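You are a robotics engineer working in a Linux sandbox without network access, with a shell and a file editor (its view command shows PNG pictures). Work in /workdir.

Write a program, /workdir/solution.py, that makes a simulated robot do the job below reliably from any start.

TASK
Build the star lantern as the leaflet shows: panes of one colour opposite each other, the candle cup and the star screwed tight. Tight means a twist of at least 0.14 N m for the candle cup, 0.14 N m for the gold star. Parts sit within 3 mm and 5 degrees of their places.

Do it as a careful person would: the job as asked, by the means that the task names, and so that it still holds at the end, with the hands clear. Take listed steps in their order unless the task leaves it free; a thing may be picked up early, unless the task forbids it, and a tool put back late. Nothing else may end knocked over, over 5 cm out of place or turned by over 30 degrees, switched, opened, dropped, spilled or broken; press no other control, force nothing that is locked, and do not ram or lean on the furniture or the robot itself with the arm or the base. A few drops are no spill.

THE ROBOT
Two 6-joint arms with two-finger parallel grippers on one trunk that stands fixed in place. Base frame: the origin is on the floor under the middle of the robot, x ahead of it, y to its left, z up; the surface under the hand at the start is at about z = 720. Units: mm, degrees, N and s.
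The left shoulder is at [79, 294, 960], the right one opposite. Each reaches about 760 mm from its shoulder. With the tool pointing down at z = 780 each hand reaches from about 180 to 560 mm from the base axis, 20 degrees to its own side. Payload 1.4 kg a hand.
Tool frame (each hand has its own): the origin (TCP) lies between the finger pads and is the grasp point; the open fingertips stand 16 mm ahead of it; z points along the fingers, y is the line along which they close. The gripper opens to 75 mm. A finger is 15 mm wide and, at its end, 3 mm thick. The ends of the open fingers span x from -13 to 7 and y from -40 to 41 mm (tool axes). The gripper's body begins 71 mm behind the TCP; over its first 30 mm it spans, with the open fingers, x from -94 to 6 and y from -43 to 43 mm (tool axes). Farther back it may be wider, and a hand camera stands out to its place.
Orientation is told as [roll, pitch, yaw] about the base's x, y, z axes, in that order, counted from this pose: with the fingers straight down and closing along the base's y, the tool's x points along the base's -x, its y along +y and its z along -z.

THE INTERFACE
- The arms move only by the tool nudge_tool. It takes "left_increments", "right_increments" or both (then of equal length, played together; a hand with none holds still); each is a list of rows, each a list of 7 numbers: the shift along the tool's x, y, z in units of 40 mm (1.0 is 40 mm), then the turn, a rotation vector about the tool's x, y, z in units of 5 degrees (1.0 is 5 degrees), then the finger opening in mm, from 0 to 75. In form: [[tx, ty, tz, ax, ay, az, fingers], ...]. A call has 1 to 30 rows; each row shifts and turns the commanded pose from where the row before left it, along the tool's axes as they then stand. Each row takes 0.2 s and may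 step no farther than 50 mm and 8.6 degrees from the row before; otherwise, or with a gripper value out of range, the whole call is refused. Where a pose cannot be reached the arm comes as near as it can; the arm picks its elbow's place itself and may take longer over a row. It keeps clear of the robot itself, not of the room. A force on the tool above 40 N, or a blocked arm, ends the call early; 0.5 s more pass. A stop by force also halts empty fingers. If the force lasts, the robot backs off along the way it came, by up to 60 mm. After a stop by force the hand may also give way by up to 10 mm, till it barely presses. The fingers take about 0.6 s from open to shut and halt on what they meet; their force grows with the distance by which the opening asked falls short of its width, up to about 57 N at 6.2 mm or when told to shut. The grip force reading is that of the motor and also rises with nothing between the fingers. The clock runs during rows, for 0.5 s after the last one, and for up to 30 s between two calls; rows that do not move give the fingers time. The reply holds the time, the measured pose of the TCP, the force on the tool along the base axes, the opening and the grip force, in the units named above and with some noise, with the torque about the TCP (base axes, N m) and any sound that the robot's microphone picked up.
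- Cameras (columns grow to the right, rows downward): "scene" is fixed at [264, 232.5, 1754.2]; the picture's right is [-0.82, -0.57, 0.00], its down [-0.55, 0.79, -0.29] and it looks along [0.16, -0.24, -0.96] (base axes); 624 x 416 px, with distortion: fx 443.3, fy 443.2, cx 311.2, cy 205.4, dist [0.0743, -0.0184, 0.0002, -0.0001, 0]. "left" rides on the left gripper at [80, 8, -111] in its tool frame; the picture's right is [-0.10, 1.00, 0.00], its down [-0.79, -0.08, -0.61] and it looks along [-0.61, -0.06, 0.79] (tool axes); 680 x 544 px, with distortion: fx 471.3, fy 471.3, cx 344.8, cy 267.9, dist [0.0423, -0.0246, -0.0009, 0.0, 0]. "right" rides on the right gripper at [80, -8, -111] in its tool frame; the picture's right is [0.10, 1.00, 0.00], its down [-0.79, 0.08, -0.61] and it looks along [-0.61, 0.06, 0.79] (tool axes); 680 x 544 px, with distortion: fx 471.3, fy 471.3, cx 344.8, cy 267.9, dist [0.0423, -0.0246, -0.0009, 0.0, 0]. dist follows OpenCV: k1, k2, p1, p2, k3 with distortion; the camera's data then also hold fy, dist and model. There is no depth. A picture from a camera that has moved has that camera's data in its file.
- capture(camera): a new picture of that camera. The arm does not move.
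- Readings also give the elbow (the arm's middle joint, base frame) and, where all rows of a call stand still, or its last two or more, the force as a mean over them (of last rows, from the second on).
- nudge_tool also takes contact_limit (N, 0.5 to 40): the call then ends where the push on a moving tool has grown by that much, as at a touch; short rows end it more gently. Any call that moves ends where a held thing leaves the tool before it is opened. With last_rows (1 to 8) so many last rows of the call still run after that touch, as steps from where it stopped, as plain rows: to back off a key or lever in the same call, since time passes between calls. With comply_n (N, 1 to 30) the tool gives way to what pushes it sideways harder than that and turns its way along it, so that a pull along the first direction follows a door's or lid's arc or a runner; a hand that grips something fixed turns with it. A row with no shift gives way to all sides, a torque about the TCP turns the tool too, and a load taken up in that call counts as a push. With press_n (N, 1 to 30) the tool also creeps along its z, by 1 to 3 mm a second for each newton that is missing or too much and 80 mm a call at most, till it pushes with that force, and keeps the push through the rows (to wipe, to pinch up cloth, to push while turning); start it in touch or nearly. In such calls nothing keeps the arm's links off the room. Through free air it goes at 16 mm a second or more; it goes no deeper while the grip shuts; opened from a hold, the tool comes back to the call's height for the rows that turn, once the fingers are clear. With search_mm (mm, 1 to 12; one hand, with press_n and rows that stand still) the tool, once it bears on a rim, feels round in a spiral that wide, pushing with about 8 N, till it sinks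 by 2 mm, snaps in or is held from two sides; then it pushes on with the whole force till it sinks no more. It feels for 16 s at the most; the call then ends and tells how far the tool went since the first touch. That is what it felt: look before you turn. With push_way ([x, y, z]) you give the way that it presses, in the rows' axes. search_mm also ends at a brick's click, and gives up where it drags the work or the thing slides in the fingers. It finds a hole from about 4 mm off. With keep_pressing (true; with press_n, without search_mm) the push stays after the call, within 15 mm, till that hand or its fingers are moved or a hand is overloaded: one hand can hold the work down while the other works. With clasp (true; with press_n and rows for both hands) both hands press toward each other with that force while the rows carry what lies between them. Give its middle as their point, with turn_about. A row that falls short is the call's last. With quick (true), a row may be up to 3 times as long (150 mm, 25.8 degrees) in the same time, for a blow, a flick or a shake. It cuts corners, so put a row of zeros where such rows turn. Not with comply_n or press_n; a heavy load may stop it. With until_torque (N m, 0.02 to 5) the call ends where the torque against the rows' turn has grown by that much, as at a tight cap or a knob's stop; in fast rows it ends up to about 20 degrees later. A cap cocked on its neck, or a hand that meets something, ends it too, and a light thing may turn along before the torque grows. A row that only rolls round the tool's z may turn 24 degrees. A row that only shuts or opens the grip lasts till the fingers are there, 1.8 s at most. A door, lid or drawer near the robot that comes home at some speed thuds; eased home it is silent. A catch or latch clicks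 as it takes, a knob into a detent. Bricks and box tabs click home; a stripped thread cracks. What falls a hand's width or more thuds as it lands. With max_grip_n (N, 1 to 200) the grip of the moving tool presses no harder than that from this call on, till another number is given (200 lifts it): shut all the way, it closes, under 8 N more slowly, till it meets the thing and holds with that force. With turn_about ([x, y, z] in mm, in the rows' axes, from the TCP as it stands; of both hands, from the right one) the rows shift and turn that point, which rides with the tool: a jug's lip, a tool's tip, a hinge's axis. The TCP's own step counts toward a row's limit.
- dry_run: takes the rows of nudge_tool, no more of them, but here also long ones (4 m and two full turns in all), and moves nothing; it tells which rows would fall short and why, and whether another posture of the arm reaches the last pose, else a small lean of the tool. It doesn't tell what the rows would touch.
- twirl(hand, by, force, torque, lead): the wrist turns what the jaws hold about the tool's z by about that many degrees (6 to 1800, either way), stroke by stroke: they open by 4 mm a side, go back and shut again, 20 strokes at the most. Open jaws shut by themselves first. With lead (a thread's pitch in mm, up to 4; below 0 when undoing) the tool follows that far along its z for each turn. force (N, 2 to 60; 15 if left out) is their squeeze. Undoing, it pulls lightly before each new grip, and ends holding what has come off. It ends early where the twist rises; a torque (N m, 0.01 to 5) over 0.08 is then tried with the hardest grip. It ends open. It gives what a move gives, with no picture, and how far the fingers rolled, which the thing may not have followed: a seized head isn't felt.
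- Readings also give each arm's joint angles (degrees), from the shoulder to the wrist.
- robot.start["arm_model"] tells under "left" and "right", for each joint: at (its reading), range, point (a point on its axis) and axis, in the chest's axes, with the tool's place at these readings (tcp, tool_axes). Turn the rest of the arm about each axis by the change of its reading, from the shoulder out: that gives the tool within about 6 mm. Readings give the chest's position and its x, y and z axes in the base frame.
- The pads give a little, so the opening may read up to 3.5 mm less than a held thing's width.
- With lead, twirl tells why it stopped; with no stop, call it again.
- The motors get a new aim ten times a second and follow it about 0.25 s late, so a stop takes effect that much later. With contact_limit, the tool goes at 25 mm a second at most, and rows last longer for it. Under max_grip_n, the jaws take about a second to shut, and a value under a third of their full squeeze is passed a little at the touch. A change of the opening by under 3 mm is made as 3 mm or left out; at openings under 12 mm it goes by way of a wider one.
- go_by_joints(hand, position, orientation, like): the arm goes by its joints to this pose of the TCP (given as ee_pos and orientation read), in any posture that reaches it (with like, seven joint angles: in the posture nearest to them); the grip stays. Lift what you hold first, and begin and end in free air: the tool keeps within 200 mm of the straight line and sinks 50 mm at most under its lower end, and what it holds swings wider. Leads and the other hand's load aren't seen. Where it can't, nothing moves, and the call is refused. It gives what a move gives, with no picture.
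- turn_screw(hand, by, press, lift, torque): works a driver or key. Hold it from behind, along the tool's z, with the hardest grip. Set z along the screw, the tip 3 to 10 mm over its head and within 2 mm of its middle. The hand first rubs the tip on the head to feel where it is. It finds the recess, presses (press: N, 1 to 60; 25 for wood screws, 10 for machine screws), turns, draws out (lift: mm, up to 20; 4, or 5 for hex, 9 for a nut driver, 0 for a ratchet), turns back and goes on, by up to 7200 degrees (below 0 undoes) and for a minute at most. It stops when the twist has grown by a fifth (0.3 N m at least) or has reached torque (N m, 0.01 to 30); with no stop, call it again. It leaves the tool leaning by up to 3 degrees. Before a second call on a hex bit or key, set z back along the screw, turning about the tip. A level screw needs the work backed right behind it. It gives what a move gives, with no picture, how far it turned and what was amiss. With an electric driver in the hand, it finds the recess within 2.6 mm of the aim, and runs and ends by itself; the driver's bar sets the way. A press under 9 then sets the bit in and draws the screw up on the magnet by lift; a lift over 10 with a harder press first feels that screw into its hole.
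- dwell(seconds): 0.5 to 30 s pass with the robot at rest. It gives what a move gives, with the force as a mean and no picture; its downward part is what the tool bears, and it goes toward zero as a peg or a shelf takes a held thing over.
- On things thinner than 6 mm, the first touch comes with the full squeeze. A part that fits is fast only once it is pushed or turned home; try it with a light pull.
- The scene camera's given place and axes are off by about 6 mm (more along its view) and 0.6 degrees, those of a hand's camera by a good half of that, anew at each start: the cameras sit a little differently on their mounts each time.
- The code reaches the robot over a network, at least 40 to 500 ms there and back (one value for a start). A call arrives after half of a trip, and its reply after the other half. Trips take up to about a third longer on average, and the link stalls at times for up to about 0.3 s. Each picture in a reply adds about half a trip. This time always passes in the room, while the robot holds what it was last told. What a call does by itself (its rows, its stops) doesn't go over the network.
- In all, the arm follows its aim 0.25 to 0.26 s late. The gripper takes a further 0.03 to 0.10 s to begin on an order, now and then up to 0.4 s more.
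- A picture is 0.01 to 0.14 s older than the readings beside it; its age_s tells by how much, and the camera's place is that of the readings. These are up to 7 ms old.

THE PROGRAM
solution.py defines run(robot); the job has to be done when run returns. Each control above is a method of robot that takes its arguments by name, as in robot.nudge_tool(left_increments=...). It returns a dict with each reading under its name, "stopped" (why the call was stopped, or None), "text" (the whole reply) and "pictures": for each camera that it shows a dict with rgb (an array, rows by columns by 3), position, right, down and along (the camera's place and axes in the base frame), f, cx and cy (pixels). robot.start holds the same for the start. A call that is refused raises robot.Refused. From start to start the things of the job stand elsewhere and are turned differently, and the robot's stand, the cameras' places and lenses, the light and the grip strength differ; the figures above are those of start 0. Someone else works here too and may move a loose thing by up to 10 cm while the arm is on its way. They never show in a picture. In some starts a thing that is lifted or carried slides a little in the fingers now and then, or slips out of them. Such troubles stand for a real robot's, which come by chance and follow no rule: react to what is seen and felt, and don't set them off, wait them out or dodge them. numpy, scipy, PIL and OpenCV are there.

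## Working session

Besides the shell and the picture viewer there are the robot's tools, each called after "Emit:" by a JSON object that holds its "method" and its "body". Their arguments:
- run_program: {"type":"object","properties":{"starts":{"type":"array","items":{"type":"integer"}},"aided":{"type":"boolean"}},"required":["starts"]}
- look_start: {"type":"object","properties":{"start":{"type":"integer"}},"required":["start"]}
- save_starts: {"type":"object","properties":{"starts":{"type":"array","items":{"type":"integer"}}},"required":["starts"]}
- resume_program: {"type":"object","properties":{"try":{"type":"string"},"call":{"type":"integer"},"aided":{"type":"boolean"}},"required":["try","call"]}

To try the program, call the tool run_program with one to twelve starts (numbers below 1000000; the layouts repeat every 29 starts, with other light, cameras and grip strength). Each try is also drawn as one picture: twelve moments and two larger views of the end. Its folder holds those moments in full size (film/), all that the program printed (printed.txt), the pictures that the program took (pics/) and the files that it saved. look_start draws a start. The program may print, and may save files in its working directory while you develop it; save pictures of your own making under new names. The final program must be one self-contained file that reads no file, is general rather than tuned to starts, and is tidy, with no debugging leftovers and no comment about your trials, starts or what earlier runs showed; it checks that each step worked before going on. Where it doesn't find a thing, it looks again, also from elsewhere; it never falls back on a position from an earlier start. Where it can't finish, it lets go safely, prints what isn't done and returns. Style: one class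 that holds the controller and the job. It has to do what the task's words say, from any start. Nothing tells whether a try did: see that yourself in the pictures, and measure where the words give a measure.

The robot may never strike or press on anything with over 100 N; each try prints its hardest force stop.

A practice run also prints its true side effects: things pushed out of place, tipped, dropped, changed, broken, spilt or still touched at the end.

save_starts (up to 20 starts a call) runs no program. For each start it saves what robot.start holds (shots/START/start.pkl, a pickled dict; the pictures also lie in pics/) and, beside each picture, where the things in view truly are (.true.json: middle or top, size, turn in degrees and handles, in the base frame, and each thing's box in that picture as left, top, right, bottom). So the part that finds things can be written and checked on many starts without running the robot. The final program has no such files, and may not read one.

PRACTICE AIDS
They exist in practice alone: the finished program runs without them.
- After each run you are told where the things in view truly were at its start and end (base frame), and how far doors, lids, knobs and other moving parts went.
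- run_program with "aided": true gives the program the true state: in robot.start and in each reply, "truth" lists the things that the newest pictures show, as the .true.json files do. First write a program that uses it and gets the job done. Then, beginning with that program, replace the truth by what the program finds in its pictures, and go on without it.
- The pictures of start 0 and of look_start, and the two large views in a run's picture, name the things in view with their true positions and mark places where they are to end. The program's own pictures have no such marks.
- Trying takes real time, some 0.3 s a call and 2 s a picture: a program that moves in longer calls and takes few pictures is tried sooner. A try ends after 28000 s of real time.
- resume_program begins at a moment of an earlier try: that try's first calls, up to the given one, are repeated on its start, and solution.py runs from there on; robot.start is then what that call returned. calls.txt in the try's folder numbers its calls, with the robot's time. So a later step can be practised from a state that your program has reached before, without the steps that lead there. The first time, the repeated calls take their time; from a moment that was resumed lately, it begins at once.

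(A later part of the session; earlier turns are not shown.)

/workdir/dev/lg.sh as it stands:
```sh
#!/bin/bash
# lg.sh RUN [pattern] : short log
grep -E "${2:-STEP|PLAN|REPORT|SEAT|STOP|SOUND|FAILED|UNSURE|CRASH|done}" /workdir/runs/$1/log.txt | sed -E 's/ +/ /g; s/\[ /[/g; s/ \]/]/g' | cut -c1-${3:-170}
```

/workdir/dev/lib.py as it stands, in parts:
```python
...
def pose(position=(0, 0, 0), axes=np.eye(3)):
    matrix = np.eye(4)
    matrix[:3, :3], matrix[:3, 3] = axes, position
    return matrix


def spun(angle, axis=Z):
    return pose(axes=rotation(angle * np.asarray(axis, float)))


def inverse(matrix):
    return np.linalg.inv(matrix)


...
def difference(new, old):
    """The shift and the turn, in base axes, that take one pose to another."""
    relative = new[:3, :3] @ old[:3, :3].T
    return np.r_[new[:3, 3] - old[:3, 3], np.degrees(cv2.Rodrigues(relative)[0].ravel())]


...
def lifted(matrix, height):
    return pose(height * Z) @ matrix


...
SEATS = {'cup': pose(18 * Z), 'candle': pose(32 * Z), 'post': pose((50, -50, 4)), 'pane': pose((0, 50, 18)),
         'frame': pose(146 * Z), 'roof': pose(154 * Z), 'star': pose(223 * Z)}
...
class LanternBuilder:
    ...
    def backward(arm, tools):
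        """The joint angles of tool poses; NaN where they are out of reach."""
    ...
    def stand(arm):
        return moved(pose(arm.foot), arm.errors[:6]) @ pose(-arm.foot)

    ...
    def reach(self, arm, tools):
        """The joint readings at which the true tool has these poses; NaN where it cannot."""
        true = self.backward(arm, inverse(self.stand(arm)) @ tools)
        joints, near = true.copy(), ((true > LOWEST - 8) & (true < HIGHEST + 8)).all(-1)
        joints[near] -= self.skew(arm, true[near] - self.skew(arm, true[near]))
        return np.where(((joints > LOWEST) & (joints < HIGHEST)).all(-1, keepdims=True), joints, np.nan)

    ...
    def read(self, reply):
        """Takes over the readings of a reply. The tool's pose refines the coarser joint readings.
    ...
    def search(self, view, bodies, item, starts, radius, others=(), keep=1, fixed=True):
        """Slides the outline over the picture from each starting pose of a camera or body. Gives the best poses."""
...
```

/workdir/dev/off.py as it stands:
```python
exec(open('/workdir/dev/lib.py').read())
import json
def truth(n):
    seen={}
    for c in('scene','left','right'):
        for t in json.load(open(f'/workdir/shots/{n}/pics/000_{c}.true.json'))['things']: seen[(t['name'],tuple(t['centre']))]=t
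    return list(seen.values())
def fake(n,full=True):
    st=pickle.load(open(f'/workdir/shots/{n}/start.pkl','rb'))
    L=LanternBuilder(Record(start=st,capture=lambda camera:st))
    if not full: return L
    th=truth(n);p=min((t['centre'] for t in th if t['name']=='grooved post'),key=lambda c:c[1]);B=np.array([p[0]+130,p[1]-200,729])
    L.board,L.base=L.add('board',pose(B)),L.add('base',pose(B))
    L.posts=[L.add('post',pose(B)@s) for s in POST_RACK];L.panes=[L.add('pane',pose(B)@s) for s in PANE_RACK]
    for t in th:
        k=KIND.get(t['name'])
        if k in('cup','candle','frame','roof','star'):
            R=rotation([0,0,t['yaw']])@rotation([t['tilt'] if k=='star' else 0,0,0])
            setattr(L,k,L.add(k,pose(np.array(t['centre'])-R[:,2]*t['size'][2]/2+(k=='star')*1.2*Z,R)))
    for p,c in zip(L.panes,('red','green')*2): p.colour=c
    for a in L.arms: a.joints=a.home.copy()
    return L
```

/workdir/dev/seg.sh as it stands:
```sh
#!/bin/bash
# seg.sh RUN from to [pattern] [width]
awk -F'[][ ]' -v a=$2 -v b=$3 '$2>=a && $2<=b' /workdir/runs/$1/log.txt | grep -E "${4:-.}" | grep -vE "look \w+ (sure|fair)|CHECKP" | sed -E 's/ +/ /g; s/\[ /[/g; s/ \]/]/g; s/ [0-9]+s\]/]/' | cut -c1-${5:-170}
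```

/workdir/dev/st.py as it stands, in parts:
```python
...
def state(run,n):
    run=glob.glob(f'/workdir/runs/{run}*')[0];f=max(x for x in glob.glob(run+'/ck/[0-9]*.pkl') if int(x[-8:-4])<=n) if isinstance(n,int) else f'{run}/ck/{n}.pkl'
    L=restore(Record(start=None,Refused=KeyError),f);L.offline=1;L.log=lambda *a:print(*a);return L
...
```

```bash
cd /workdir; cat dev/ghost.py; cat dev/fs.py
```

```text
# kinematic dry run of the whole job with perfect vision: ghost.py start[:seed] ...
exec(open('/workdir/dev/off.py').read())
import sys,traceback
class Ghost(LanternBuilder):
    def anchor(s,arm): arm.aimed=arm.joints
    def play(s,arm,aims,**k):
        arm.width=arm.opening if arm.opening else s.wid
        s.reply={arm.name+'_wrist_torque':[0,0,s.tw],arm.name+'_wrist_force':0};return True
    def follow(s,arm,path,*a,**k):
        path=np.array(path);fine=np.concatenate([np.linspace(a,b,3) for a,b in zip(path,path[1:])])
        who=[f.name for f in traceback.extract_stack()[-4:-1]]
        bodies=s.obstacles(arm,[s.cur] if s.cur is not None else []);g=s.gaps(arm,fine,bodies)
        names=[getattr(b,'kind','arm/env') for b in bodies for _ in b.shape.solids]+['trunk']
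        if g.min()<-0.5: s.notes.append(f'TOUCH {s.step} {arm.name[0]} {names[g.min(0).argmin()]} {g.min():.1f} at {g.min(1).argmin()}/{len(g)} {"/".join(who)}')
        arm.joints=arm.aimed=path[-1];s.carry_along(arm);s.moves+=1
        if 'stroke' in who and k.get('learn',True): s.turned+=1;s.tw=max(s.turned-20,0)*0.3;s.reply[arm.name+'_wrist_torque'][2]=s.tw
        return True
    def route(s,arm,goal,margin=16):
        r=super().route(arm,goal,margin)
        if r is None and margin<10:
            bodies=s.obstacles(arm);g=s.gaps(arm,np.array([arm.joints,goal]),bodies,load=s.load_of(arm))
            names=[getattr(b,'kind','arm/env') for b in bodies for _ in b.shape.solids]+['trunk']
            s.notes.append(f'NOROUTE {[f.name for f in traceback.extract_stack()[-5:-2]]} {[(names[r.argmin()],round(r.min(),1)) for r in g]} held {bool(arm.held)} over {s.over_table(s.tool(arm,np.array([arm.joints,goal]))[:,:3,3])} q {arm.joints.round()} {goal.round()}')
        return r
    def trim(s,arm,goal,*a): arm.joints=goal;s.carry_along(arm);return True
    def swing_in(s,arm,level,sink): s.slide(arm,lifted(s.tool(arm),level-sink-1-arm.held.pose[2,3]));return True
    def look(s,arm,unsure=()):
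        v=Record(pose=s.tool(arm)@arm.mount,sure=True,fair=True,**arm.lens);s.screen(arm,v);return v
    def measure(s,views,part,loose=()):
        part.pose=part.guess
        for b in [part,*loose]: b.score,b.marks,b.hits,b.doubt=0.8,100,80,spread(0.1,0.1)
    def see_grasp(s,arm): s.carry_along(arm)
    def take(s,arm,part,grip): s.wid=HANDLING[part.kind].width;s.cur=part;s.notes.append(arm.name[0]);super().take(arm,part,grip)
    def screw(s,part,sup): s.turned=0;s.tw=0;s.cur=part;s.wid=HANDLING[part.kind].width;super().screw(part,sup)
    def gap_under(s,part,sup): return 1
    def report(s,w): s.notes.append(f'[{s.step}: {w}]')
    def watch(s,arm,*a,**k):
        r=super().watch(arm,*a,**k)
        if not r: s.notes.append(f'NOWATCH {s.step}')
        return r
for a in sys.argv[1:]:
    n,seed=(list(map(int,a.split(':')))+[0])[:2];t=time.process_time()
    L=fake(n);L.__class__=Ghost;L.notes=[];L.moves=0;L.tw=0;L.cur=None;L.random=np.random.default_rng(seed);rg=np.random.default_rng(seed+n)
    L.robot.Refused=EOFError
    for arm in L.arms:
        arm.errors=rg.normal(size=30)*ARM_DOUBT*0.7*(seed>0)*(np.arange(30)<24);arm.doubt=arm.doubt/25;arm.aimed=arm.joints
    for k,(name,step) in enumerate(L.steps()[1:]):
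        L.step=k
        try:
            if not L.persist(step): L.notes.append('FAILED '+name);break
        except Exception: L.notes.append(traceback.format_exc()[-700:]);break
    out=[]
    for x in L.notes:
        if not out or out[-1]!=x or len(x)==1: out.append(x)
    print(a,'%.0fs'%(time.process_time()-t),L.moves,' '.join(out),flush=True)
# fs.py RUN : pose of the held part relative to the mouth after each call of each swing
import sys,glob,re;sys.path.insert(0,'/workdir/dev')
from lib import *
np.set_printoptions(precision=1,suppress=True,linewidth=200,floatmode='fixed')
kind=sys.argv[2]
for run in sorted(glob.glob('/workdir/runs/'+sys.argv[1])):
    P={p['n']:p for p in plays(run)};lines=open(run+'/log.txt').read().split('\n');last=None;step=None
    for i,l in enumerate(lines):
        m=re.match(r'\[(\d+) ',l)
        if not m: continue
        n=int(m[1])
        if ' STEP ' in l: step=l.split()[3]
        if 'PLAN' in l: plan=l
        if 'line True' in l: last=(n,np.array(re.search(r'True \[(.*)\]',l)[1].split(),float))
        if 'SWUNG' in l and kind in plan:
            n0,d=last;L=restore(Record(start=None,Refused=KeyError),f'{run}/ck/{n0-1:04d}.pkl');arm=[a for a in L.arms if a.held][0]
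            foot=arm.held.pose[:3,3];out=[]
            for k in range(n0,n):
                if k in P: out.append(str((d+L.jacobian(arm,(arm.joints+P[k]['q1'])/2,foot)@(P[k]['q1']-P[n0]['q0']))[:3]))
            sw=L.jacobian(arm,arm.joints,foot)[:3,1];mo=d[:2]-sw[:2]/sw[2]*d[2]
            tr=[re.search(r'true (\[.*?\])',x) for x in lines[i-4:i] if 'measure' in x]
            nxt=[x for x in lines[i+1:i+8] if ' obs ' in x or 'LETGO' in x or 'SEAT' in x][:1]
            print(run[-2:],step,n0,re.search(r'(h\d+ lean\d+)',plan)[1] if 'berth' in plan else '','at mouth',mo,'yaw',d[5],'err',tr[-1][1] if tr and tr[-1] else None,*out,re.sub(r' +',' ',re.sub(r'.*(obs|LETGO|SEAT) \[(\s*\S+\s+\S+\s+\S+).*',r'\1 \2',nxt[0])) if nxt else '')
```

```bash
cd /workdir; for r in 29 31 32; do echo "== $r"; dev/lg.sh 032_start$r "STEP|PLAN|REPORT|SEAT|FAILED" 150 | awk '/STEP 8/{f=1} f'; done
```

```text
== 29
[523 1050s] STEP 8 the far red pane cpu 102 MB 180
[523 1050s] PLAN pane right 3.12 grip [0. 0. 112.] tilt 70 berth h128 lean8 cpu 0
[527 1058s] REPORT Setback: no free way for the right arm
[527 1058s] PLAN pane right 3.09 grip [15. 0. 119.] tilt 70 berth h128 lean8 cpu 0
[752 1358s] SEAT pane 0.8 [0.85 -0.06 -0.31 -0.02 0.02 0.11]
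[757 1374s] STEP 9 the near red pane cpu 138 MB 180
[757 1374s] PLAN pane right 3.48 grip [15. 0. 112.] tilt 55 berth h0 lean0 cpu 0
[814 1468s] SEAT pane 0.66 [0.32 -0.06 1.22 0.08 0.37 0.45]
[819 1484s] STEP 10 the left green pane cpu 146 MB 180
[819 1484s] PLAN pane right 3.16 grip [15. 0. 119.] tilt 60 berth h0 lean0 cpu 0
[899 1602s] SEAT pane 0.65 [0. -0.26 0.11 0.09 0.01 0.64]
[899 1602s] REPORT Setback: the pane is not on its seat
[903 1614s] PLAN pane right 3.28 grip [0. 0. 119.] tilt 60 berth h24 lean0 cpu 0
[1193 2016s] REPORT Setback: the pane does not go in
[1193 2016s] PLAN pane right 2.83 grip [0. 0. 119.] tilt 60 berth h24 lean0 cpu 0
[1431 2326s] REPORT Setback: a goal of the right arm is out of reach
[1431 2326s] PLAN pane right 3.15 grip [0. 0. 119.] tilt 60 berth h24 lean0 cpu 0
[1431 2326s] REPORT Setback: a goal of the right arm is out of reach
[1431 2326s] PLAN pane right 3.0 grip [0. 0. 119.] tilt 60 berth h24 lean0 cpu 0
[1431 2326s] REPORT Setback: a goal of the right arm is out of reach
[1431 2326s] PLAN pane right 3.34 grip [0. 0. 119.] tilt 60 berth h24 lean0 cpu 0
[1431 2326s] REPORT Setback: a goal of the right arm is out of reach
[1431 2326s] PLAN pane right 2.96 grip [0. 0. 119.] tilt 60 berth h24 lean0 cpu 0
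[1431 2326s] REPORT Setback: a goal of the right arm is out of reach
[1431 2326s] PLAN pane right 3.48 grip [0. 0. 119.] tilt 60 berth h24 lean0 cpu 0
[1431 2326s] REPORT Setback: a goal of the right arm is out of reach
[1431 2326s] FAILED 10 the left green pane
== 31
[597 1252s] STEP 8 the far red pane cpu 122 MB 186
[597 1252s] PLAN pane right 2.85 grip [15. 0. 119.] tilt 70 berth h128 lean8 cpu 0
[601 1260s] REPORT Setback: no free way for the right arm
[601 1260s] PLAN pane right 2.71 grip [15. 0. 119.] tilt 70 berth h128 lean8 cpu 0
[605 1267s] REPORT Setback: no free way for the right arm
[605 1267s] PLAN pane right 2.5 grip [15. 0. 119.] tilt 70 berth h128 lean8 cpu 0
[609 1274s] REPORT Setback: no free way for the right arm
[609 1274s] PLAN pane right 3.4 grip [15. 0. 119.] tilt 70 berth h128 lean8 cpu 0
[697 1421s] SEAT pane 0.51 [0.03 0.26 0.08 -0.05 0.24 0.43]
[703 1442s] STEP 9 the near red pane cpu 142 MB 186
[703 1442s] PLAN pane right 3.54 grip [15. 0. 112.] tilt 50 berth h0 lean0 cpu 0
[750 1526s] SEAT pane 0.67 [0.1 -0.01 0.86 -0.01 -0.44 -0.1]
[755 1545s] STEP 10 the left green pane cpu 150 MB 186
[755 1545s] PLAN pane right 3.26 grip [15. 0. 119.] tilt 60 berth h0 lean0 cpu 0
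[815 1654s] SEAT pane 0.68 [-0.47 -0.34 0.06 0.16 0. 0.78]
[815 1654s] REPORT Setback: the pane is not on its seat
[818 1663s] PLAN pane right 3.24 grip [15. 0. 119.] tilt 60 berth h24 lean0 cpu 0
[990 1928s] REPORT Setback: the pane is not seen in the hand
[990 1928s] PLAN pane right 2.86 grip [15. 0. 119.] tilt 65 berth h24 lean0 cpu 0
[1106 2104s] REPORT Setback: a goal of the right arm is out of reach
[1106 2104s] PLAN pane right 3.19 grip [15. 0. 119.] tilt 60 berth h24 lean0 cpu 0
[1106 2104s] REPORT Setback: a goal of the right arm is out of reach
[1106 2104s] PLAN pane right 3.74 grip [15. 0. 119.] tilt 60 berth h24 lean0 cpu 0
[1106 2104s] REPORT Setback: a goal of the right arm is out of reach
[1106 2104s] PLAN pane right 4.0 grip [15. 0. 119.] tilt 60 berth h24 lean0 cpu 0
[1106 2104s] REPORT Setback: a goal of the right arm is out of reach
[1106 2104s] PLAN pane right 2.11 grip [15. 0. 119.] tilt 60 berth h24 lean0 cpu 0
[1106 2104s] REPORT Setback: a goal of the right arm is out of reach
[1106 2104s] PLAN pane right 2.89 grip [15. 0. 119.] tilt 60 berth h24 lean0 cpu 0
[1106 2104s] REPORT Setback: a goal of the right arm is out of reach
[1106 2104s] FAILED 10 the left green pane
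== 32
[512 1079s] STEP 8 the far red pane cpu 105 MB 193
[512 1079s] PLAN pane right 3.56 grip [0. 0. 112.] tilt 75 berth h128 lean8 cpu 0
[516 1087s] REPORT Setback: no free way for the right arm
[516 1087s] PLAN pane right 3.67 grip [0. 0. 112.] tilt 75 berth h128 lean8 cpu 0
[520 1093s] REPORT Setback: no free way for the right arm
[520 1093s] PLAN pane right 3.4 grip [0. 0. 119.] tilt 75 berth h128 lean8 cpu 0
[524 1099s] REPORT Setback: no free way for the right arm
[524 1099s] PLAN pane right 3.37 grip [0. 0. 112.] tilt 75 berth h128 lean8 cpu 0
[528 1105s] REPORT Setback: no free way for the right arm
[528 1105s] PLAN pane right 3.53 grip [0. 0. 112.] tilt 75 berth h128 lean8 cpu 0
[599 1220s] SEAT pane 0.52 [0.02 -0.28 0.45 0.15 0.21 -1.01]
[605 1240s] STEP 9 the near red pane cpu 124 MB 193
[605 1240s] PLAN pane right 3.24 grip [15. 0. 119.] tilt 60 berth h0 lean0 cpu 0
[666 1339s] SEAT pane 0.67 [0.26 0.36 -0.15 0.07 -0.03 -0.69]
[671 1357s] STEP 10 the left green pane cpu 133 MB 193
[671 1357s] PLAN pane right 2.62 grip [15. 0. 119.] tilt 70 berth h8 lean0 cpu 0
[740 1470s] SEAT pane 0.77 [0.22 -0.22 0.02 0.15 -0.02 0.66]
[745 1486s] STEP 11 the right green pane cpu 144 MB 193
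[745 1486s] PLAN pane right 3.53 grip [15. 0. 119.] tilt 55 berth h0 lean0 cpu 0
[796 1569s] REPORT Setback: a goal of the right arm is out of reach
[796 1569s] PLAN pane right 3.01 grip [15. 0. 119.] tilt 50 berth h0 lean0 cpu 0
[796 1569s] REPORT Setback: a goal of the right arm is out of reach
[796 1569s] PLAN pane right 3.28 grip [15. 0. 119.] tilt 50 berth h0 lean0 cpu 0
[796 1569s] REPORT Setback: a goal of the right arm is out of reach
[796 1569s] PLAN pane right 3.39 grip [15. 0. 119.] tilt 50 berth h0 lean0 cpu 0
[796 1569s] REPORT Setback: a goal of the right arm is out of reach
[796 1569s] PLAN pane right 3.65 grip [15. 0. 119.] tilt 50 berth h0 lean0 cpu 0
[796 1569s] REPORT Setback: a goal of the right arm is out of reach
[796 1569s] PLAN pane right 2.04 grip [15. 0. 119.] tilt 50 berth h0 lean0 cpu 0
[796 1569s] REPORT Setback: a goal of the right arm is out of reach
[796 1569s] PLAN pane right 4.26 grip [15. 0. 119.] tilt 50 berth h0 lean0 cpu 0
[796 1569s] REPORT Setback: a goal of the right arm is out of reach
[796 1569s] PLAN pane right 4.24 grip [15. 0. 119.] tilt 50 berth h0 lean0 cpu 0
[796 1569s] REPORT Setback: a goal of the right arm is out of reach
[796 1569s] FAILED 11 the right green pane
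```

```bash
cd /workdir; dev/seg.sh 032_start32 770 800; cat > tmp/a.py <<'E'
exec(open('/workdir/dev/st.py').read())
for run,n,turn in (('032_start32',796,180),('032_start29',1431,0),('032_start31',1106,0)):
    L=state(run,n);arm=L.arms[1];part=arm.held
    print(run,'q',arm.joints,'grasp',difference(np.eye(4),inverse(arm.grasp)), 'held',difference(part.pose,L.base.pose@spun(turn)@SEATS['pane']))
    for h in (0,60,100,128,140,147,156):
      for t in (0,180):
        tool=lifted(L.base.pose@spun(turn)@SEATS['pane']@spun(t),h)@inverse(arm.grasp)
        q=L.backward(arm,inverse(L.stand(arm))@tool)
        if np.isfinite(q).all() and abs(q[4])<100 and abs(q[5])<130: print('  ',h,t,q,L.reach(arm,tool))
E
python tmp/a.py
```

```text
[773] trim False 8 [-0.64 -0.33 0.07 -0.07 -0.04 0.1] -> [-6.37 -4.7 -10.02 -0.92 1.25 -0.06]
[773] line False [5.48 2.5 18.57 0.32 -4.44 0.51]
[775] look right UNSURE 0.0 0 chg [0. 0. 0. 0. 0. 0.] cpu 0.1
[775] measure pane 0.78 250 chg [-0.12 0.13 -0.06 -0.09 -0.19 0.12] vague 1.92 true [-0.6 -1.1 0.2] t3 y-1.0
[775] obs [6.58 5.82 27.33 1.91 -2.94 0.27] base [-0.15 1.24 -0.54] [-0.06 0. 0.28] [0.15 0.03 0.25]
[777] trim True 0 [-0.06 -0.04 0.67 0.22 -0.01 -0.14] -> [-0.06 -0.04 0.67 0.22 -0.01 -0.14]
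[777] line False [6.55 5.61 27.32 1.91 -2.94 0.29]
[779] look right UNSURE 0.0 0 chg [0. 0. 0. 0. 0. 0.] cpu 0.1
[779] measure pane 0.77 249 chg [-0.4 0.52 -0.91 0.13 0.27 -0.11] vague 1.92 true [-0.2 -1.4 -0.1] t2 y-1.0
[779] obs [0.23 1.93 16.49 1.04 -1.21 0.08] base [-0.18 1.44 -0.55] [-0.06 0.02 0.29] [0.13 0.02 0.25]
[779] line True [0.27 1.69 16.5 1.04 -1.2 0.06]
[783] look right UNSURE 0.0 0 chg [0. 0. 0. 0. 0. 0.] cpu 0.2
[783] measure pane 0.85 188 chg [0.13 -0.27 0.09 -0.1 -0.04 0.01] vague 1.75 true [-0.4 -1.4 -0.6] t2 y-1.0
[783] obs [0.59 1.63 16.98 0.98 -1.29 0.07] base [-0.35 1.39 -0.4] [0.02 -0.14 -0.1] [0.35 -0.15 -0.09]
[787] trim True 2 [-1.07 -1.18 -2.2 -0.14 0.16 -0.12] -> [-0.14 0.04 0.9 0.19 -0.1 -0.16]
[787] line False [1.08 2.06 17.01 0.98 -1.29 0.16]
[789] look right UNSURE 0.0 0 chg [0. 0. 0. 0. 0. 0.] cpu 0.1
[789] measure pane 0.86 188 chg [0.16 -0.29 -0.01 -0.05 -0.02 -0.02] vague 1.68 true [0. -0.5 -0.7] t2 y-1.0
[789] obs [0.73 1.24 17.18 0.99 -1.34 0.16] base [-0.52 1.25 -0.42] [0.02 -0.17 -0.07] [0.39 -0.18 -0.06]
[789] line True [0.98 1.44 17.18 0.99 -1.34 0.22]
[792] off SWUNG3 False [7.86 6.31 -1.85 0.64 -0.88 -0.05] F [-11.3 -8.8 -3.9] aim-q [0. 1.87 1.71 0.85 0.18 0.21] w 1.9
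[794] look right UNSURE 0.0 0 chg [0. 0. 0. 0. 0. 0.] cpu 0.1
[794] measure pane 0.88 180 chg [0.31 -0.79 1.85 -0.07 0.07 -0.09] vague 3.98 true [0.5 -1.1 0.8] t1 y-1.0
[794] obs [7.85 5.51 -0.38 0.56 -0.81 -0.12] base [-0.64 1.33 0.25] [-0.06 -0.39 0.05] [0.16 -0.03 -0.04]
[796] REPORT Setback: a goal of the right arm is out of reach
[796] PLAN pane right 3.01 grip [15. 0. 119.] tilt 50 berth h0 lean0 cpu 0
[796] REPORT Setback: a goal of the right arm is out of reach
[796] PLAN pane right 3.28 grip [15. 0. 119.] tilt 50 berth h0 lean0 cpu 0
[796] REPORT Setback: a goal of the right arm is out of reach
[796] PLAN pane right 3.39 grip [15. 0. 119.] tilt 50 berth h0 lean0 cpu 0
[796] REPORT Setback: a goal of the right arm is out of reach
[796] PLAN pane right 3.65 grip [15. 0. 119.] tilt 50 berth h0 lean0 cpu 0
[796] REPORT Setback: a goal of the right arm is out of reach
[796] PLAN pane right 2.04 grip [15. 0. 119.] tilt 50 berth h0 lean0 cpu 0
[796] REPORT Setback: a goal of the right arm is out of reach
[796] PLAN pane right 4.26 grip [15. 0. 119.] tilt 50 berth h0 lean0 cpu 0
[796] REPORT Setback: a goal of the right arm is out of reach
[796] PLAN pane right 4.24 grip [15. 0. 119.] tilt 50 berth h0 lean0 cpu 0
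[796] REPORT Setback: a goal of the right arm is out of reach
[796] FAILED 11 the right green pane
032_start32 q [ 38.7  50.3 -53.2 -45.0 -31.3 -27.2] grasp [ -20.1    1.3 -129.6   -0.5 -130.1    0.2] held [  7.3   6.1 126.1  -1.5  -0.6 179.4]
   0 180 [ 38.0  47.4 -20.1 -70.2 -28.2 -27.3] [ 38.7  47.6 -19.7 -74.9 -30.9 -26.6]
   60 180 [ 37.9  45.2 -30.0 -58.1 -28.2 -27.2] [ 38.7  45.4 -29.6 -62.8 -30.8 -26.6]
   100 180 [ 37.9  46.0 -40.4 -48.4 -28.2 -27.2] [ 38.6  46.1 -40.0 -53.1 -30.8 -26.6]
   128 180 [ 37.9  48.6 -51.6 -39.9 -28.2 -27.2] [ 38.6  48.8 -51.2 -44.6 -30.8 -26.6]
   140 180 [ 37.9  51.0 -58.9 -34.9 -28.2 -27.2] [nan nan nan nan nan nan]
   147 180 [ 37.9  53.5 -65.5 -30.9 -28.2 -27.2] [nan nan nan nan nan nan]
032_start29 q [ 46.8  49.2 -44.0 -55.2 -47.7 -36.1] grasp [  -1.0    2.5 -120.4   -8.2 -119.3    4.9] held [  2.7   4.8 127.2   0.5  -0.4  -0.2]
   0 0 [ 46.0  51.7 -19.7 -78.4 -45.0 -34.4] [ 46.7  52.1 -20.3 -81.4 -47.5 -35.7]
   60 0 [ 46.0  48.0 -26.8 -67.6 -45.0 -34.4] [ 46.7  48.3 -27.4 -70.5 -47.4 -35.7]
   100 0 [ 46.0  47.2 -34.6 -59.1 -45.0 -34.4] [ 46.6  47.5 -35.2 -62.0 -47.4 -35.7]
   128 0 [ 46.0  47.9 -42.2 -52.1 -45.0 -34.4] [ 46.6  48.2 -42.8 -55.1 -47.4 -35.6]
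   140 0 [ 46.0  48.7 -46.4 -48.7 -45.0 -34.4] [ 46.6  49.0 -47.0 -51.7 -47.4 -35.6]
   147 0 [ 45.9  49.4 -49.2 -46.6 -45.0 -34.4] [ 46.6  49.7 -49.8 -49.5 -47.4 -35.6]
   156 0 [ 45.9  50.5 -53.5 -43.5 -45.0 -34.4] [ 46.6  50.9 -54.1 -46.5 -47.4 -35.6]
032_start31 q [ 43.9  50.6 -47.2 -55.2 -42.0 -35.5] grasp [ -16.4    5.3 -122.6   -8.5 -119.0    4.8] held [  1.7   4.4 126.4   0.4  -0.2   0.1]
   0 0 [ 44.3  53.0 -21.7 -78.1 -44.1 -33.8] [ 43.9  53.0 -22.7 -81.8 -42.2 -35.4]
   60 0 [ 44.2  49.4 -29.1 -67.2 -44.1 -33.7] [ 43.8  49.4 -30.0 -70.9 -42.2 -35.3]
   100 0 [ 44.2  48.8 -37.2 -58.5 -44.0 -33.7] [ 43.8  48.9 -38.2 -62.2 -42.2 -35.3]
   128 0 [ 44.2  49.9 -45.4 -51.3 -44.0 -33.7] [ 43.8  49.9 -46.4 -55.0 -42.2 -35.3]
   140 0 [ 44.2  50.9 -50.1 -47.7 -44.0 -33.6] [ 43.8  51.0 -51.1 -51.4 -42.1 -35.3]
   147 0 [ 44.1  51.8 -53.4 -45.3 -44.0 -33.6] [ 43.8  51.8 -54.3 -49.0 -42.1 -35.3]
   156 0 [ 44.1  53.4 -58.6 -41.8 -44.0 -33.6] [nan nan nan nan nan nan]
```

```bash
cd /workdir; grep -H -E "held thing left|slipped" runs/*/log.txt | sed -E 's/runs\///; s/\/log.txt//' | cut -c1-170; echo; grep -H "TOOK" runs/*/log.txt | awk '{print $4}' | sort | uniq -c; dev/seg.sh 032_start32 745 772
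```

```text
020_start0:[235 609s] STOP nudge_tool stopped in row 6 (left hand): the held thing left the tool; the commanded pose is now the measured one
020_start1:[489 1174s] STOP nudge_tool stopped in row 7 (right hand): the held thing left the tool; the commanded pose is now the measured one
023_start0:[815 1515s] STOP nudge_tool stopped in row 20 (left hand): the held thing left the tool; the commanded pose is now the measured one
023_start4:[326 601s] STOP nudge_tool stopped in row 6 (right hand): the held thing left the tool; the commanded pose is now the measured one
031_start26:[114 257s] STOP nudge_tool stopped in row 7 (right hand): the held thing left the tool; the commanded pose is now the measured one
031_start26:[116 261s] REPORT the post has slipped out of the hand; trying again
032_start33:[901 1744s] STOP nudge_tool stopped in row 7 (right hand): the held thing left the tool; the commanded pose is now the measured one
032_start33:[903 1748s] REPORT Setback: the frame has slipped out of the hand
032_start38:[53 140s] STOP nudge_tool stopped in row 10 (left hand): the held thing left the tool; the commanded pose is now the measured one
032_start38:[55 147s] REPORT Setback: the cup has slipped out of the hand
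032_start55:[1041 2282s] STOP nudge_tool stopped in row 18 (right hand): the held thing left the tool; the commanded pose is now the measured one
032_start55:[1043 2290s] REPORT Setback: the star has slipped out of the hand

     17 candle
     18 cup
     19 frame
     57 pane
    126 post
     12 roof
     11 star
[745] STEP 11 the right green pane cpu 144 MB 193
[745] PLAN pane right 3.53 grip [15. 0. 119.] tilt 55 berth h0 lean0 cpu 0
[748] measure pane 0.57 88 chg [0.3 1.52 -0.07 0.93 0.03 1.41] vague 4.44 true [-0.4 -1.4 0.6] t3 y0.0
[752] trim True 1 [-0.23 1.31 -2.13 -0.15 0.14 0.13] -> [0.26 -0.45 -0.45 -0.44 -0.09 -0.29]
[755] grasp 0.65 82 chg [-0. -0.36 1.37 0.03 -0.77 -0.21] w 1.9
[755] TOOK pane 1.9 55.5
[759] look right UNSURE 0.0 0 chg [0. 0. 0. 0. 0. 0.] cpu 0.2
[759] measure pane 0.76 75 chg [3.93 0.18 -3.64 0.09 -2.54 0.07] vague 35.11 true [-0.4 -0.6 -6.6] t4 y0.0
[763] look right UNSURE 0.0 0 chg [0. 0. 0. 0. 0. 0.] cpu 0.1
[763] measure pane 0.77 248 chg [5.08 1.14 -9.64 0.11 -4.28 0.28] vague 1.98 true [0.2 -1.5 -1.] t5 y0.0
```

```bash
cd /workdir; for x in 020_start0:235 020_start1:489 023_start0:815 023_start4:326 031_start26:114 032_start33:901 032_start38:53 032_start55:1041; do r=${x%:*}; n=${x#*:}; echo "== $r $n"; awk -F'[][ ]' -v b=$n '$2<=b' runs/$r/log.txt | grep -E "TOOK" | awk '{printf "%s%s ",$1,$4}' ; echo; done; for r in runs/032*; do echo $r $(grep TOOK $r/log.txt | awk '{printf "%s ",$4}'); done; grep -H "measure" runs/032*/log.txt | python -c "
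import sys,re
for l in sys.stdin:
    m=re.search(r'032_start(\d+).*?\[(\d+) .*measure (\w+) (\S+) (\d+) chg \[(.*?)\]',l)
    if m:
        import numpy as np
        d=np.array(m[6].split(),float)
        if float(m[4])>0.6 and (np.abs(d[:3]).max()>7): print(m[1],m[2],m[3],m[4],m[5],d)
"
```

```text
== 020_start0 235
[34cup 
== 020_start1 489
[42cup 
== 023_start0 815
[42cup [267candle [362post [463post [526post [768post 
== 023_start4 326
[39cup 
== 031_start26 114
[44post [89post 
== 032_start33 901
[48cup [345candle [393post [441post [465post [510post [558post [583post [628pane [685pane [745pane [806pane [871frame [899frame 
== 032_start38 53
[51cup 
== 032_start55 1041
[56cup [292candle [345post [391post [418post [468post [507post [532post [593pane [682pane [809pane [857pane [912frame [945frame [990roof [1039star 
runs/032_start29 cup candle post post post post pane pane pane pane
runs/032_start30 cup candle post post post post post pane pane pane pane frame frame roof star
runs/032_start31 cup candle post post post post pane pane pane pane
runs/032_start32 cup candle post post post post pane pane pane pane
runs/032_start33 cup candle post post post post post post pane pane pane pane frame frame frame roof star
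runs/032_start38 cup
runs/032_start39 cup candle star post post post post post post pane pane
runs/032_start40 cup candle star post post post post post post pane pane pane pane frame frame frame roof star
runs/032_start50 cup candle post post post post post pane pane pane pane frame frame
runs/032_start54 cup candle post post post post post post
runs/032_start55 cup candle post post post post post post pane pane pane pane frame frame roof star star
runs/032_start57 cup candle star post post post post post post post pane pane
31 982 pane 0.66 215 [ -7.89   4.33 -11.26   0.73   1.55  -4.48]
31 993 pane 0.85 68 [ 9.64 -1.44 -4.27 -0.37 -3.64  0.05]
31 997 pane 0.73 251 [ 7.43 -6.81 10.78 -0.96 -1.59 -0.51]
32 395 post 0.68 440 [10.42 -1.48  0.66 -0.49 -3.91  0.02]
32 551 pane 0.76 269 [ -4.2    6.29 -12.33   0.34   0.81   0.48]
32 763 pane 0.77 248 [ 5.08  1.14 -9.64  0.11 -4.28  0.28]
33 906 frame 0.92 344 [-14.9   12.69  -0.17  -0.08   0.11  -0.35]
40 1157 frame 0.87 335 [ -4.6  -10.06   2.84  -1.34   0.89  -8.91]
40 1424 frame 0.84 607 [ 3.19 -0.38 14.73 -0.26 -0.52  0.45]
40 1439 frame 0.68 307 [ 3.55  4.32 10.86  0.19  0.58  4.13]
```

```bash
cd /workdir; dev/seg.sh 032_start29 880 903 "measure|look|SEAT|LETGO"; grep -E "^\[(88|89)[0-9] .*look" runs/032_start29/log.txt | cut -c1-120; dev/seg.sh 032_start31 800 816 "measure|look|SEAT|LETGO"; cat dev/sv.py
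```

```text
[882] look right UNSURE 0.0 0 chg [0. 0. 0. 0. 0. 0.] cpu 0.1
[882] measure pane 0.84 203 chg [-0.27 -0.36 -0.44 -0.03 0.08 -0.14] vague 1.63 true [-2. -1.8 -4.1] t1 y0.0
[886] off LETGO [-1.8 -2.12 -131.68 -0.5 0.29 0.19] F [4.6 5.3 9.2] aim-q [-0.04 3.18 2.09 4.16 1.85 -0.12] w 1.9
[893] measure pane 0.37 4 chg [-0. -0.02 0.14 0.01 0.01 0.1] vague 51.44 true [-0.9 -1.5 0.4] t0 y0.0
[896] measure pane 0.62 14 chg [-0. -0.08 0.65 0.1 0.02 0.2] vague 32.85 true [-0.8 -1.5 -0.4] t0 y0.0
[899] measure pane 0.65 20 chg [0. -0.08 0.02 0.09 -0. 0.42] vague 8.74 true [-0.6 -1.2 0.5] t0 y0.0
[899] SEAT pane 0.65 [0. -0.26 0.11 0.09 0.01 0.64]
[903] measure pane 0.58 70 chg [-0.01 -0.9 0.11 -0.27 -0.03 -0.03] vague 7.11 true [-0.5 -0.6 0.4] t0 y0.0
[881 1571s] look left sure 0.74 551 chg [ 0.23 -0.39 -0.39 -0.05 -0.02 -0.08] cpu 0.4
[882 1571s] look right UNSURE 0.0 0 chg [0. 0. 0. 0. 0. 0.] cpu 0.1
[892 1591s] look left sure 0.77 291 chg [ 0.62  0.21 -0.31 -0.07 -0.01 -0.16] cpu 0.3
[893 1591s] look right sure 0.63 268 chg [ 1.82 -0.23  0.27 -0.55 -0.13  0.  ] cpu 0.3
[896 1596s] look left sure 0.74 503 chg [-0.2   0.33  0.13 -0.01  0.14  0.16] cpu 0.4
[899 1602s] look right sure 0.56 491 chg [-0.11 -0.57  0.97  0.02  0.03  0.04] cpu 0.4
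[802] off LETGO [-3.38 -1.84 -131.4 -0.28 0.7 0.13] F [2.7 2.9 6.7] aim-q [0. 2.95 2.21 3.96 1.27 -0.1] w 2.0
[809] measure pane 0.31 3 chg [-0. -0.07 0.35 0.07 0.01 0.18] vague 49.84 true [-1.8 -2. 0.1] t0 y0.0
[812] measure pane 0.67 13 chg [-0. -0.09 0.82 0.07 0.01 0.06] vague 33.54 true [-1.4 -2. -0.6] t0 y0.0
[815] measure pane 0.68 20 chg [0. -0.15 -0.05 0.16 -0. 0.54] vague 8.58 true [-1.4 -1.3 0.4] t0 y0.0
[815] SEAT pane 0.68 [-0.47 -0.34 0.06 0.16 0. 0.78]
# sv.py run n1,n2,.. [radius px around focus (0 = whole)] [cell size] [cols] : overlays of saved looks -> tmp/m.png
import sys,pickle,glob,os,cv2,numpy as np
run=glob.glob(f'/workdir/runs/{sys.argv[1]}*')[0];ns=[int(x) for x in sys.argv[2].split(',')]
r=int(sys.argv[3]) if len(sys.argv)>3 else 0;cell=int(sys.argv[4]) if len(sys.argv)>4 else 680;cols=int(sys.argv[5]) if len(sys.argv)>5 else 2
files=[f for f in sorted(glob.glob(run+'/pics/*.png'),key=lambda f:int(os.path.basename(f).split('_')[0])) if not os.path.basename(f).startswith('000_')]
out=[]
for n in ns:
    shot,name,pts,focus=pickle.load(open(f'{run}/v/{abs(n):04d}.pkl','rb'));im=cv2.imread(files[shot]);h,w=im.shape[:2]
    if r: x0,y0=int(np.clip(focus[0]-r,0,w-2*r)),int(np.clip(focus[1]-r,0,h-2*r));im=im[y0:y0+2*r,x0:x0+2*r]
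    else: x0=y0=0
    sc=cell/im.shape[1];im=cv2.resize(im,None,fx=sc,fy=sc,interpolation=cv2.INTER_CUBIC)
    if n>0:
      for u in (pts-(x0,y0)+0.5)*sc-0.5: cv2.circle(im,tuple((u*8).astype(int)),7 if sc>1.4 else 4,(255,0,255),-1,cv2.LINE_AA,3)
    if name!='scene': im=np.ascontiguousarray(im[::-1,::-1])
    cv2.putText(im,f'{n} {name}',(3,14),0,0.5,(255,255,0),1);out.append(im)
h=max(i.shape[0] for i in out);W=np.zeros((h*((len(out)+cols-1)//cols),cell*min(cols,len(out))+2,3),np.uint8)
for j,i in enumerate(out): W[j//cols*h:j//cols*h+i.shape[0],j%cols*cell:j%cols*cell+i.shape[1]]=i
cv2.imwrite('/workdir/tmp/m.png',W)
```

```bash
cd /workdir; python dev/sv.py 032_start29 892,893,896,899 0 600 2
```

```text
(no output)
```

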